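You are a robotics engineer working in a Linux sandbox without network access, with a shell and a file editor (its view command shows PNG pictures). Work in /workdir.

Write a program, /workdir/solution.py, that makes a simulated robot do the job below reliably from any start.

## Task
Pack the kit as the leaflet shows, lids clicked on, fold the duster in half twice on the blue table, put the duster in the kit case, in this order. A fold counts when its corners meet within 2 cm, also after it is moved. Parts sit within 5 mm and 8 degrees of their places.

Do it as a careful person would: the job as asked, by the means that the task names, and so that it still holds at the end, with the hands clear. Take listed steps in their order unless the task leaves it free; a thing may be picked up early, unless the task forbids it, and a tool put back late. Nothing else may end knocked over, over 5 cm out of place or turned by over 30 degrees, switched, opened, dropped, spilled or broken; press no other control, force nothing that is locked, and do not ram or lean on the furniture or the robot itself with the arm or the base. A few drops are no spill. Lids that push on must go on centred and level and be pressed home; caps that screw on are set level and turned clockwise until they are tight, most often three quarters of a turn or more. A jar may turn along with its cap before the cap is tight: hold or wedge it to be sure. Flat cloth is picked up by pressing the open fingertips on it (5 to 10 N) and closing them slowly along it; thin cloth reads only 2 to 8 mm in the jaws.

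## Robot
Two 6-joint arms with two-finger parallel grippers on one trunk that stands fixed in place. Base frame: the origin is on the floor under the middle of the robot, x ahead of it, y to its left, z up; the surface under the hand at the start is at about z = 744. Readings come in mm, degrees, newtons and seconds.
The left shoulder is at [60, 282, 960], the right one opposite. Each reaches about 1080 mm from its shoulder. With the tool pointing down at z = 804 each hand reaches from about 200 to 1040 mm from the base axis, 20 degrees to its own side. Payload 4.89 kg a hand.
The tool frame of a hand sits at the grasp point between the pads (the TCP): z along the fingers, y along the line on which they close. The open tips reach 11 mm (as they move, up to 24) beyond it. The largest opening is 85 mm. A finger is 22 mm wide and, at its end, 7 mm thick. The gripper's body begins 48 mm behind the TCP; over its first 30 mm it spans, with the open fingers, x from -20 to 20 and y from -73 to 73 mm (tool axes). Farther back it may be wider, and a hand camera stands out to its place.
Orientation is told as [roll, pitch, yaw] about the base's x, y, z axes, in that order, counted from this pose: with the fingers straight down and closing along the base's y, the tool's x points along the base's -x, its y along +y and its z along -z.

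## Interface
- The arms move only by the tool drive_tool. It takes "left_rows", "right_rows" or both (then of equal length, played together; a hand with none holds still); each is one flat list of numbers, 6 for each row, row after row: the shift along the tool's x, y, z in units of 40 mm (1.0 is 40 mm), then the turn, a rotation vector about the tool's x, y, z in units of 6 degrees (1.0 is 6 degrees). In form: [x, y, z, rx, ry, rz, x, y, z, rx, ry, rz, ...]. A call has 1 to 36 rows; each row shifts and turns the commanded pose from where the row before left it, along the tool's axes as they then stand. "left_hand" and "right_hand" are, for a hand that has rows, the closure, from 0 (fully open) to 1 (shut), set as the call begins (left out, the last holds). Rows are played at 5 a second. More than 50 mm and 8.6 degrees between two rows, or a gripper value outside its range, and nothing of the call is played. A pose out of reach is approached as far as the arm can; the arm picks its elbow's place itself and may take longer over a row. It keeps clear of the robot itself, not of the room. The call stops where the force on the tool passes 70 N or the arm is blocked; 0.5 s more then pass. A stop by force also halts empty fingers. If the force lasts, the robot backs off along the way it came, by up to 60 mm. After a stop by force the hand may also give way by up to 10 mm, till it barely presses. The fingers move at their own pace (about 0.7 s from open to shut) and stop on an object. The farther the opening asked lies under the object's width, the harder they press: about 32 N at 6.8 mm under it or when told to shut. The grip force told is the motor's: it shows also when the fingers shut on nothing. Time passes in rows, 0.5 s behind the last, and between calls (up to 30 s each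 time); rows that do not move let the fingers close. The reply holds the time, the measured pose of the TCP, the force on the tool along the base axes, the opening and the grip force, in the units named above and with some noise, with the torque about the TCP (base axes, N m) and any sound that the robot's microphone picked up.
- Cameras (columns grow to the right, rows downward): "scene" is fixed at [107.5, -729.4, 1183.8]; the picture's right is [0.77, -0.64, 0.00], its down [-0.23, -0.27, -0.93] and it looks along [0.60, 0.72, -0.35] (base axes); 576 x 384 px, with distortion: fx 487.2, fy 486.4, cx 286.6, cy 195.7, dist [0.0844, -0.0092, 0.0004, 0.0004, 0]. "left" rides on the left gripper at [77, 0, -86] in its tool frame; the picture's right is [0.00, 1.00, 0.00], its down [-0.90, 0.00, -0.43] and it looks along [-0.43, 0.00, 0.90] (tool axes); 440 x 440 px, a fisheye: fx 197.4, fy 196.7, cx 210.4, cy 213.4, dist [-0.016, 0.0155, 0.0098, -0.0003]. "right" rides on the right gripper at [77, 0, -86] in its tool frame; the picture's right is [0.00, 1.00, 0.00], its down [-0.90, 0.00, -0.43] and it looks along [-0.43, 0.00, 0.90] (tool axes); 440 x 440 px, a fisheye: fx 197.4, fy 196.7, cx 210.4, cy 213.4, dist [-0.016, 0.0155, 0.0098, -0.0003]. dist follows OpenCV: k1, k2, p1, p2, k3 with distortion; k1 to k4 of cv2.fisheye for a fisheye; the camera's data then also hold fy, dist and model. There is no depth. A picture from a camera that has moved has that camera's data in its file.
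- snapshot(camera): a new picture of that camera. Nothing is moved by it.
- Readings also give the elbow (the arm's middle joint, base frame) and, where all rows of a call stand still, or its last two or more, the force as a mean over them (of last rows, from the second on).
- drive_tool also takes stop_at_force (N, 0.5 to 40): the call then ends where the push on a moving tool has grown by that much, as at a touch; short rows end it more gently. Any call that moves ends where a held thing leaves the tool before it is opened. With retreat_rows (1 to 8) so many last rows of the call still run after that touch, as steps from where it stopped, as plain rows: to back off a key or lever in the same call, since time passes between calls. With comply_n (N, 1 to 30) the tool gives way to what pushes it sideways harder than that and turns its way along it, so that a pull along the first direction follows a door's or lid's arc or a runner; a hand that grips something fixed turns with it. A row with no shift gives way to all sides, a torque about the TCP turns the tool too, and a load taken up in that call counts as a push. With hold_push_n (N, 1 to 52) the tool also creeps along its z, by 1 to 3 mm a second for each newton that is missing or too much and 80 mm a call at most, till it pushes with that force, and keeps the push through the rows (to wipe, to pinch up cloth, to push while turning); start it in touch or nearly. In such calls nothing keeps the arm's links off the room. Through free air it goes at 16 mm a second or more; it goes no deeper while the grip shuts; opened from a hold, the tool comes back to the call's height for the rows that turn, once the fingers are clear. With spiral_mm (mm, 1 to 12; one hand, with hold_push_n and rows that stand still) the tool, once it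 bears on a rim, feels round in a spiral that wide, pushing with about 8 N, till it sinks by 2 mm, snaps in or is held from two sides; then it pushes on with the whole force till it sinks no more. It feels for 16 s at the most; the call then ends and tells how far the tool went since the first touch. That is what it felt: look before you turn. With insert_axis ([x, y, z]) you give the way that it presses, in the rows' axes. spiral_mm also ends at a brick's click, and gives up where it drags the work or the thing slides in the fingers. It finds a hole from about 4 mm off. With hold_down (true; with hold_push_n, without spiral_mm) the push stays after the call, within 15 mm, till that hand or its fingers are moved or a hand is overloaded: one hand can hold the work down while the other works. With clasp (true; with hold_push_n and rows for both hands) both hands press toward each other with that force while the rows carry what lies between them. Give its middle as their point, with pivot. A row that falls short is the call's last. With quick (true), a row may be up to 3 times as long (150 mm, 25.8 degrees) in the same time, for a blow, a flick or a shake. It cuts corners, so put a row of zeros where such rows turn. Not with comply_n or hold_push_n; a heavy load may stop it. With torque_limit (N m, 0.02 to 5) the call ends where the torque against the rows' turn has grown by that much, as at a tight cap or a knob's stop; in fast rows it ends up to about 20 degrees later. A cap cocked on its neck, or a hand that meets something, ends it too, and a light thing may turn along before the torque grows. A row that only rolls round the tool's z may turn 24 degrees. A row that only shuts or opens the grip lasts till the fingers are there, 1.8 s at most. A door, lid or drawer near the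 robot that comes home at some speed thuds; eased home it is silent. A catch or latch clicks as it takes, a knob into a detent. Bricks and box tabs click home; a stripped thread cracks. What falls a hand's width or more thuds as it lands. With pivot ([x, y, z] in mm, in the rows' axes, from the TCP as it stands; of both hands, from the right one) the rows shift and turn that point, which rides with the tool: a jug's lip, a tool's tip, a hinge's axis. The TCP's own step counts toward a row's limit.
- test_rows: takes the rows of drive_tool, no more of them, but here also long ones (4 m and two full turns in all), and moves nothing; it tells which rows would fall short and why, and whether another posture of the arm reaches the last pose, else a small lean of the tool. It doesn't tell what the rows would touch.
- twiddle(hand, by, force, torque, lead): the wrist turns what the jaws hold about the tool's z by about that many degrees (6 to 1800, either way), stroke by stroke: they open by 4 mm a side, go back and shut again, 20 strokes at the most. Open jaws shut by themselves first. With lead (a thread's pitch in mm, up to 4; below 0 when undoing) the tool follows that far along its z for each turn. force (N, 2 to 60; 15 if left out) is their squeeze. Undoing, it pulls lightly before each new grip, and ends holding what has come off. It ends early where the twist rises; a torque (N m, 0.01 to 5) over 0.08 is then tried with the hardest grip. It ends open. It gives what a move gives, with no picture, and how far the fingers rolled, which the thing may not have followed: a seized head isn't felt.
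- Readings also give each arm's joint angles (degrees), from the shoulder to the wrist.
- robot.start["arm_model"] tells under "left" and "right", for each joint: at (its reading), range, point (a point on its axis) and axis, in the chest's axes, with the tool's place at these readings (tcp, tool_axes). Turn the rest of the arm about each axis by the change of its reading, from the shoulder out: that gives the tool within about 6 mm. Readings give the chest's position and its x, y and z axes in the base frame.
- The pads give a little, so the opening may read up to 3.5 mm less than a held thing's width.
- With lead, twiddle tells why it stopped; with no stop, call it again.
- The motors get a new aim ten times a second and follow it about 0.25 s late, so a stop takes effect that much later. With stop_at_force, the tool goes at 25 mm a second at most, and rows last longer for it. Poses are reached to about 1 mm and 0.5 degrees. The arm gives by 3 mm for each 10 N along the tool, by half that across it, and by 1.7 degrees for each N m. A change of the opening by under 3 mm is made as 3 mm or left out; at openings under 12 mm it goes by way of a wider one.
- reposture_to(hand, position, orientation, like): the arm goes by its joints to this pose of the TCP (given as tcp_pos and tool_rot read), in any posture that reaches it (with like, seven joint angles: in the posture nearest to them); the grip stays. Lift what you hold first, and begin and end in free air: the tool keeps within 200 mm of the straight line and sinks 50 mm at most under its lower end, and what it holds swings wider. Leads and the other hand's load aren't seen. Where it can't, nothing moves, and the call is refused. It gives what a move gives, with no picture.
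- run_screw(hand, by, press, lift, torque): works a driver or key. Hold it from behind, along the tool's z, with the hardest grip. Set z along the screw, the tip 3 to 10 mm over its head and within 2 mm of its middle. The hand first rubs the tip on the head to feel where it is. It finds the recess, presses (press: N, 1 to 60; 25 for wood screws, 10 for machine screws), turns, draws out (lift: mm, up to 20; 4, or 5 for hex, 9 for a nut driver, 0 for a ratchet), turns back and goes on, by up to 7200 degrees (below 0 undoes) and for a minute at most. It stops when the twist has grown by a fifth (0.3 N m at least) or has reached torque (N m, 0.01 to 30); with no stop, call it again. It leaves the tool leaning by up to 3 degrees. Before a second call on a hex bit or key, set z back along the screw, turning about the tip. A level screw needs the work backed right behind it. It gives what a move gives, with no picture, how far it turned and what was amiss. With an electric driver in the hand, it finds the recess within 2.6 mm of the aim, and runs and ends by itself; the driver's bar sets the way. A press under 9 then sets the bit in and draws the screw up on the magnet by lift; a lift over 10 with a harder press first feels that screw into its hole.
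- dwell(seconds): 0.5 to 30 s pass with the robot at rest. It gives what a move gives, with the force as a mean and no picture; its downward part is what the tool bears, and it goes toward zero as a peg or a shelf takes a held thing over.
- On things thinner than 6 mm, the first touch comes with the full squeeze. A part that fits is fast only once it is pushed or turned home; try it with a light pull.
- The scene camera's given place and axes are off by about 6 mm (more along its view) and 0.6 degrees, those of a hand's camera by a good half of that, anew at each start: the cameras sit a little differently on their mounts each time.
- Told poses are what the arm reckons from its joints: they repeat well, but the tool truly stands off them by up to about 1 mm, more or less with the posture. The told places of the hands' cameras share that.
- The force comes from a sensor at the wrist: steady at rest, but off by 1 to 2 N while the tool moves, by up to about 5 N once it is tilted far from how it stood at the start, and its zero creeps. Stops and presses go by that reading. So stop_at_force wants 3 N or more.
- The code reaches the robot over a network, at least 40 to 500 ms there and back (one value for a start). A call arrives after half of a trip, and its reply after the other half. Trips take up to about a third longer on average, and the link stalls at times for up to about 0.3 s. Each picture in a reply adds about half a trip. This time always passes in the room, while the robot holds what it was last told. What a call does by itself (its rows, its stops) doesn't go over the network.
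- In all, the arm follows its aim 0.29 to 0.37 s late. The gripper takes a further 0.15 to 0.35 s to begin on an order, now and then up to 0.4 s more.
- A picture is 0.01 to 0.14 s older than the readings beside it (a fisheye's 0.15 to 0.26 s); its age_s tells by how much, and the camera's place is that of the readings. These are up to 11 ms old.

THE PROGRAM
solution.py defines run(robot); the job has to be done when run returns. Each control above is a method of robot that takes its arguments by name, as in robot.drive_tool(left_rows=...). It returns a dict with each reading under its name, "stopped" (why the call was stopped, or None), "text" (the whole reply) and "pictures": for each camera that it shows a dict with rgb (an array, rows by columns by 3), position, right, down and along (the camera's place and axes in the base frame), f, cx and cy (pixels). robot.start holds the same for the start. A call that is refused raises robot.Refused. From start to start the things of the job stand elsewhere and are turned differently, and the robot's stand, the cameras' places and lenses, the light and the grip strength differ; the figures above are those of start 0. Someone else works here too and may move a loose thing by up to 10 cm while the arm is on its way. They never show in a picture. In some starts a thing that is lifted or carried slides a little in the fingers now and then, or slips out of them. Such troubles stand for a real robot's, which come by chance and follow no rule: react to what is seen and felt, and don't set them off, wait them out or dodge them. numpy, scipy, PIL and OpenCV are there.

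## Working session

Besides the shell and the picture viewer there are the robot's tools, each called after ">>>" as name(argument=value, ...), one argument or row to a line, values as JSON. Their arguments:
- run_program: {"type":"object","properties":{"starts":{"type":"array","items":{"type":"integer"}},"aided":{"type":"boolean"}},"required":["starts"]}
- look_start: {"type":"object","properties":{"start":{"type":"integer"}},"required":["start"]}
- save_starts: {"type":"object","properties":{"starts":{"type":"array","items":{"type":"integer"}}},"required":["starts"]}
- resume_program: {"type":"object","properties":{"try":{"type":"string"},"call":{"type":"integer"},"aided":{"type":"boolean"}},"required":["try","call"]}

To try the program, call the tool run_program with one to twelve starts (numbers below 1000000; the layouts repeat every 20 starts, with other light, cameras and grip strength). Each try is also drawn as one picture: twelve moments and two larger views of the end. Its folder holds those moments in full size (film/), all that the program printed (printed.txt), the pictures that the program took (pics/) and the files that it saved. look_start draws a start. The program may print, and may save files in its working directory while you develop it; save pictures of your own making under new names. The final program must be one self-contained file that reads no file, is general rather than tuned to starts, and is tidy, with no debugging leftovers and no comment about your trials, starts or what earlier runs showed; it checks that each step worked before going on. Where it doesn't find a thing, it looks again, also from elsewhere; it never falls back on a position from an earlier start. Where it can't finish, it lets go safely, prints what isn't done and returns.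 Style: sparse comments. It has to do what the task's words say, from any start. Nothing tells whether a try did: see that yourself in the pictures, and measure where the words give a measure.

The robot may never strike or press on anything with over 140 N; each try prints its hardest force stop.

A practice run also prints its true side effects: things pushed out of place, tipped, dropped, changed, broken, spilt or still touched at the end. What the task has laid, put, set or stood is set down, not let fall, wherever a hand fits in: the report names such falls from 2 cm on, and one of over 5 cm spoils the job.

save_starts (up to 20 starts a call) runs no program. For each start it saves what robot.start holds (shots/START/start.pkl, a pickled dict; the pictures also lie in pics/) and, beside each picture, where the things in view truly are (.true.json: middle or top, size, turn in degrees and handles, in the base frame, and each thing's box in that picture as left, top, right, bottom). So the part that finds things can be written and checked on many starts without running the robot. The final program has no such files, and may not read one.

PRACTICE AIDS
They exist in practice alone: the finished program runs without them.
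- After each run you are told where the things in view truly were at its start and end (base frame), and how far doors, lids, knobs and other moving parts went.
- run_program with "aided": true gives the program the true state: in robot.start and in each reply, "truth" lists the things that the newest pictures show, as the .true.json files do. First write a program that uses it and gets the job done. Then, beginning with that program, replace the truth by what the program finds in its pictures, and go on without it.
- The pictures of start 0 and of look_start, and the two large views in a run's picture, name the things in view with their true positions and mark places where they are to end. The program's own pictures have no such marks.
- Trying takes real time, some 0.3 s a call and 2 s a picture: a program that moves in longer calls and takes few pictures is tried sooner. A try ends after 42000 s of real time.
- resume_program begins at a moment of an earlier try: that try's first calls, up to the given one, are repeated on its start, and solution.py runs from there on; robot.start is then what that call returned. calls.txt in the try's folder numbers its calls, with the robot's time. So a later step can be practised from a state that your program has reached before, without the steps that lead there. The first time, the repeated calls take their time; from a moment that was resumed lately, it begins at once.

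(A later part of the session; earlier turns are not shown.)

View /tmp/m.png

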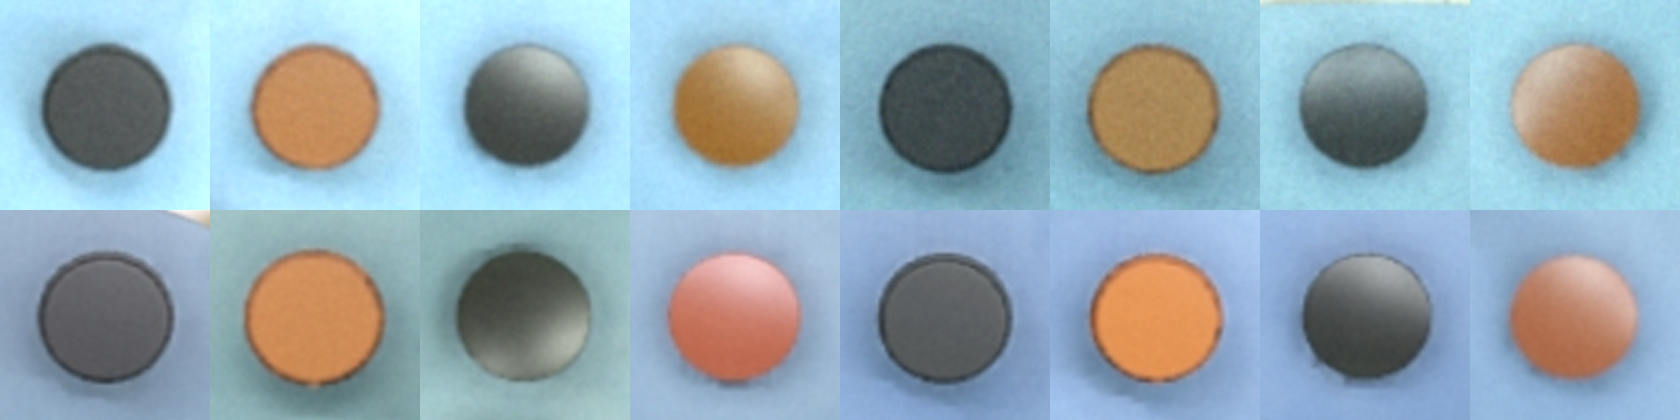

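```bash
cd /workdir; ls; ls dev dev/src; wc -l dev/src/*
```

```text
dev
pics
runs
shots
solution.py
start0
dev:
__pycache__
a.py
bot.py
build.py
cal24.pkl
callat.py
cam.py
cl0.py
cs.py
dry.py
ed.py
ex.sh
ex2.sh
exp.py
exp036.py
exp042.py
exp043.py
exp055.py
exp056.py
exp_finish.py
exp_fold2.py
f2.py
f3.py
fl.py
fx.pkl
mont.py
off.py
pack0.py
peek.py
pin.py
pinches.py
pstat.py
queue.txt
reach.py
sh.py
show.sh
shp.py
src
src_035
src_046
src_057
src_063
src_065
st.py
stack.py
startpics.pkl
sv.py
t1.py
t2.py
t3.py
t4.py
t5.py
t6.py
t7.py
t8.py
t9.py
tops.py
vis.py

dev/src:
1_base.py
2_vision.py
3_motion.py
4_room.py
5_pack.py
6_cloth.py
8_dbg.py
9_run.py
  120 dev/src/1_base.py
  249 dev/src/2_vision.py
  177 dev/src/3_motion.py
  183 dev/src/4_room.py
  264 dev/src/5_pack.py
  648 dev/src/6_cloth.py
  107 dev/src/8_dbg.py
   42 dev/src/9_run.py
 1790 total
```

```bash
cd /workdir; cat dev/src/1_base.py dev/src/3_motion.py
```

```text
"""Packs the cleaning kit, folds the duster twice and lays it in the case. Units: mm, degrees, N."""
import contextlib
import itertools
from collections import namedtuple

import cv2
import numpy as np
from scipy import ndimage
from scipy.optimize import linear_sum_assignment
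from scipy.spatial.distance import cdist
from scipy.spatial.transform import Rotation

HANDS = ("left", "right")
SIDE = {"left": 1, "right": -1}
OTHER = {"left": "right", "right": "left"}
UP = np.array([0.0, 0.0, 1.0])
TIP = 24.6  # shut fingertips beyond the TCP
FULL_STRETCH = 811


class Trouble(Exception):
    """A step did not work."""


class Slip(Trouble):
    """What a hand held has left it."""


FAULTS = (Trouble, ValueError, np.linalg.LinAlgError)  # the last two: a fit or a search had nothing to work on


def vec(*parts):
    return np.concatenate([np.ravel(p) for p in parts]).astype(float)


def norm(v):
    return np.linalg.norm(v, axis=-1)


def unit(v):
    return v / (norm(v)[..., None] + 1e-12)


def toward(angle):
    a = np.radians(angle)
    return np.stack([np.cos(a), np.sin(a)], -1)


def bearing(v):
    return np.degrees(np.arctan2(v[..., 1], v[..., 0]))


def left_of(v):
    return np.stack([-v[..., 1], v[..., 0]], -1)


def wrap(angle, around=0.0, period=360.0):
    return (angle - around + period / 2) % period - period / 2 + around


def at_height(xy, z):
    return np.concatenate([xy, np.broadcast_to(z, np.shape(xy)[:-1])[..., None]], -1)


def ramp(v, zero, one):
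    return np.clip((v - zero) / (one - zero), 0, 1)


def spin(*rotvec):
    return Rotation.from_rotvec(vec(*rotvec), degrees=True).as_matrix()


def grid(low, high, step):
    axes = [np.arange(a, b + step / 2, step, dtype=float) for a, b in zip(low, high)]
    return np.stack(np.meshgrid(*axes, indexing="ij"), -1)


def largest(mask):
    labels, count = ndimage.label(mask)
    return labels == 1 + np.bincount(labels.ravel())[1:].argmax() if count else mask


class Shape:
    """A convex solid: a point or rectangle (half sizes), widened by a profile of (radius, height)."""

    def __init__(self, profile, half=(0, 0), kind="part"):
        around = toward(np.arange(3.75, 360, 7.5))
        self.points = np.vstack([at_height(np.sign(around) * half + around * r, z) for r, z in profile])
        self.half, self.height = self.points.max(0)[:2], self.points[:, 2].max()
        self.round, self.kind = not any(half), kind

    def cloud(self, size, yaw=0, tilt=0):
        """Its points when it rests with its middle over the origin, tipped about its y by tilt."""
        points = (self.points - UP * self.height / 2) @ (spin(0, 0, yaw) @ spin(0, tilt, 0)).T * size
        return points - UP * points[:, 2].min()


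# The kit at unit size; its true size is measured on the case.
DECK, WELL_FLOOR, TRAY_FLOOR, ROW = 22.3, 9.8, 4.0, 91.8
TRAY, TRAY_HALF = vec(0, -43), vec(120, 90)
CASE = Shape([(7, 0), (8.6, DECK)], (116, 128.5), "case")
JAR = Shape([(20.5, 0), (21.7, 1.5), (22.1, 28), (20.5, 36.7)])
LID = Shape([(23.5, 0), (23.5, 9.5), (22.5, 11)])
BRUSH = Shape([(1, 0), (3, 16), (3, 28.5), (1.5, 30.5)], (10.9, 32.2))
BOTTLE = Shape([(15, 0), (16.5, 1.5), (16.5, 58), (8, 75), (3.6, 86.5)])
CAP = Shape([(11.5, 0), (11.4, 20.8)])
JAR_WELL = Shape([(23.1, 0)], kind="hole")
BOTTLE_WELL = Shape([(17.55, 0)], kind="hole")
SLOT = Shape([(2, 0)], (12.8, 34.2), "hole")

# along: place in the row; seat: height of its foot when packed; hold: fingertips above its foot
Part = namedtuple("Part", "name shape colour along seat hold well on")
PARTS = {p.name: p for p in (
    Part("black jar", JAR, "black", 30.4, WELL_FLOOR, 17, JAR_WELL, None),
    Part("brown jar", JAR, "brown", -36.2, WELL_FLOOR, 17, JAR_WELL, None),
    Part("black lid", LID, "black", 30.4, 39.5, 2.2, None, "black jar"),
    Part("brown lid", LID, "brown", -36.2, 39.5, 2.2, None, "brown jar"),
    Part("brush", BRUSH, "wood", 94.0, WELL_FLOOR, 18, SLOT, None),
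    Part("bottle", BOTTLE, "bottle", -96.3, WELL_FLOOR, 30, BOTTLE_WELL, None),
    Part("cap", CAP, "white", -96.3, 80.0, 5, None, "bottle"))}
# A pose is x, y, z of the shut fingertips, the yaw, and the fingers' lean toward x and y.
def frame(pose):
    axes = spin(pose[5], -pose[4], 0) @ spin(0, 0, pose[3]) @ np.diag([-1.0, 1.0, -1.0])
    return pose[:3] - axes[:, 2] * TIP, axes


def pose_of(tip, axes, near_yaw):
    lean = unit(axes[:2, 2]) * np.degrees(np.arccos(min(1, -axes[2, 2])))
    return vec(tip, wrap(bearing(-spin(-lean[1], lean[0], 0) @ axes[:, 0]), near_yaw), lean)


def tip_gain(width):
    """How far the fingertips advance while they close from this width."""
    return TIP - 11 - 57 * (np.sqrt(1 - (width / 114 - 0.1045) ** 2) - 0.768)


def shoulder(hand):
    return vec(60, 420 * SIDE[hand], 960)


def heading(hand, xy):
    """The direction of the arm's plane with the wrist over this point."""
    way = xy[:2] - shoulder(hand)[:2]
    return bearing(way) + SIDE[hand] * np.degrees(np.arcsin(min(1, 134 / norm(way))))


def distance(hand, xy):
    return norm(xy[..., :2] - shoulder(hand)[:2])


def wrist_joints(hand, tcp, axes):
    """The wrist's two joints and the forearm's end."""
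    wrist = tcp - axes[:, 2] * 242
    across = vec(left_of(toward(heading(hand, wrist))), 0)
    inner = wrist - 100 * unit(np.cross(axes[:, 2], across))
    return wrist, inner, inner + SIDE[hand] * 134 * across


def stretch_of(hand, pose):
    """The distance that upper arm and forearm have to span."""
    return norm(wrist_joints(hand, *frame(pose))[2] - shoulder(hand))


def arm_balls(hand, pose):
    """Hand, camera and forearm as balls: x, y, z and radius."""
    tcp, axes = frame(pose)
    joints = wrist_joints(hand, tcp, axes)
    span = joints[2] - shoulder(hand)
    elbow = joints[2] - span / 2 + UP * np.sqrt(max(408 ** 2 - span @ span / 4, 0))
    hand_balls = np.array([(0, 12, 8, 14), (0, -12, 8, 14), (0, 28, -38, 22), (0, -28, -38, 22), (0, 35, -78, 32),
                           (0, -35, -78, 32), (80, 0, -92, 28), (0, 0, -130, 42), (0, 0, -185, 45)])
    return np.vstack([np.c_[tcp + hand_balls[:, :3] @ axes.T, hand_balls[:, 3]], at_height(np.array(joints), 60),
                      at_height(np.linspace(joints[2], elbow, 7), 50)])


def elbow_room(hand, pose):
    """The room to spare from the trunk, the arm's own base and the other shoulder; below 0 there is too little."""
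    centres, radii = np.hsplit(arm_balls(hand, pose), [3])
    gaps = [norm(np.maximum(abs(centres - (60, 0, 700)) - (100, 520, 97), 0)) - 15,
            norm(centres - (150, -315 * SIDE[hand], 960)) - 70, distance(hand, centres[:11]) - 112]
    return min(stretch_of(hand, pose) - 195, *[(gap - radii[:len(gap), 0]).min() for gap in gaps])


def gap_between_arms(poses):
    a, b = (arm_balls(hand, within_reach(hand, pose)) for hand, pose in poses.items())
    return (cdist(a[:, :3], b[:, :3]) - a[:, 3:] - b[:, 3]).min()


def within_reach(hand, pose):
    """The pose, leaning outward as far as the arm needs it to."""
    pose = vec(pose)
    for _ in range(6):
        missing = stretch_of(hand, pose) - FULL_STRETCH
        if missing < 0.1:
            break
        pose[4:] += toward(heading(hand, pose)) * min(missing / 5, 8)
    return pose


def hand_boxes(width):
    """The gripper and its camera as boxes in the tool's frame."""
    half, end = width / 2, TIP - tip_gain(width)
    return [(vec(-11, half - 1, -15), vec(11, half + 9, end)), (vec(-11, -half - 9, -15), vec(11, 1 - half, end)),
            (vec(-14, half - 2, -30), vec(14, half + 24, end - 12)),
            (vec(-14, -half - 24, -30), vec(14, 2 - half, end - 12)), (vec(-45, -80, -100), vec(25, 80, -24))]


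class Rig:
    """The two hands and their cameras."""

    def __init__(self, robot):
        self.robot, self.now = robot, robot.start
        self.cameras = {hand: Camera() for hand in HANDS}
        self.opened = True

    def tool(self, hand):
        turn = Rotation.from_euler("xyz", self.now[hand + "_tool_rot"], degrees=True).as_matrix()
        return vec(self.now[hand + "_tcp_pos"]), turn @ np.diag([-1.0, 1.0, -1.0])

    def pose(self, hand):
        tcp, axes = self.tool(hand)
        return pose_of(tcp + axes[:, 2] * TIP, axes, heading(hand, tcp - axes[:, 2] * 242))

    def width(self, hand):
        return self.now[hand + "_gripper_width"]

    def force(self, hand):
        return vec(self.now.get(hand + "_mean force", self.now[hand + "_force"]))

    def view(self, hand, picture=None, held=()):
        picture = picture or self.robot.snapshot(camera=hand)["pictures"][hand]
        return View(picture, self.cameras[hand], self.tool(hand), hand_boxes(self.width(hand)) + list(held))

    def play(self, rows, grip=None, **options):
        """Plays the rows; tells whether a touch that was asked for ended them."""
        if grip is not None:
            self.opened = all(grip > max(self.width(hand) - 2, 0) for hand in rows)
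            options.update({hand + "_hand": float(np.clip(1 - grip / 85, 0, 1)) for hand in rows})
        for first in range(0, len(next(iter(rows.values()))), 36):
            part = {hand + "_rows": np.ravel(r[first:first + 36]).tolist() for hand, r in rows.items()}
            try:
                self.now = self.robot.drive_tool(**part, **options)
            except self.robot.Refused as refusal:
                raise Trouble(refusal) from refusal
            if self.now["stopped"]:
                if "as was asked" not in self.now["text"] and "spiral_mm" not in options:
                    raise (Slip if "left the tool" in self.now["stopped"] else Trouble)(self.now["stopped"])
                return True
        return False

    def stay(self, hands, count, **options):
        self.play({hand: np.zeros((count, 6)) for hand in hands}, **options)

    def move(self, ways, step=45, turn=8, rest=0, **options):
        """Moves each hand through its poses, the hands in step with each other."""
        ways = {hand: np.vstack([self.pose(hand), way]) for hand, way in ways.items()}
        legs = np.diff(np.array(list(ways.values())), axis=1)
        counts = np.ceil(np.maximum(norm(legs[..., :3]) / step, norm(legs[..., 3:]) / turn).max(0) + 1e-6)
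        for slower in (1, 1.3, 2, 4):
            times = vec(0, *[i + np.arange(1, n + 1) / n for i, n in enumerate(np.ceil(counts * slower))])
            rows = {}
            for hand, way in ways.items():
                poses = np.array([np.interp(times, range(len(way)), column) for column in way.T]).T
                frames = [frame(poses[0])] + [frame(within_reach(hand, p)) for p in poses[1:]]
                frames += frames[-1:] * rest
                rows[hand] = np.array([vec((q - p) @ a / 40, Rotation.from_matrix(a.T @ b).as_rotvec(degrees=True) / 6)
                                       for (p, a), (q, b) in zip(frames, frames[1:])])
            if all(norm(r[:, :3]).max() < 1.24 and norm(r[:, 3:]).max() < 1.42 for r in rows.values()):
                break
        try:
            touched = self.play(rows, **options)
        except Slip:
            if not self.opened:
                raise
            return self.move({hand: way[-1] for hand, way in ways.items()}, step, turn, rest, **options)
        if not touched and any(norm(self.pose(hand)[:3] - way[-1, :3]) > 30 for hand, way in ways.items()):
            raise Trouble("a hand did not get where it was sent")
        return touched

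    def travel(self, ways, **options):
        """Moves the empty hands together or, if the arms are in each other's way, in turn."""
        for hands in (HANDS, ["right"], ["left"]):
            try:
                self.move({hand: ways[hand] for hand in hands}, **options)
                if hands == HANDS:
                    return
            except Trouble:
                continue
        self.move(ways, **options)

    def shift(self, hands, by, **options):
        return self.move({hand: self.pose(hand) + vec(by, 0, 0, 0) for hand in hands}, **options)

    def rise(self, hands, z, **options):
        """Straight up to at least this height."""
        poses = {hand: self.pose(hand) for hand in hands}
        self.move({hand: vec(p[:2], max(p[2], z), p[3:]) for hand, p in poses.items()}, **options)
```

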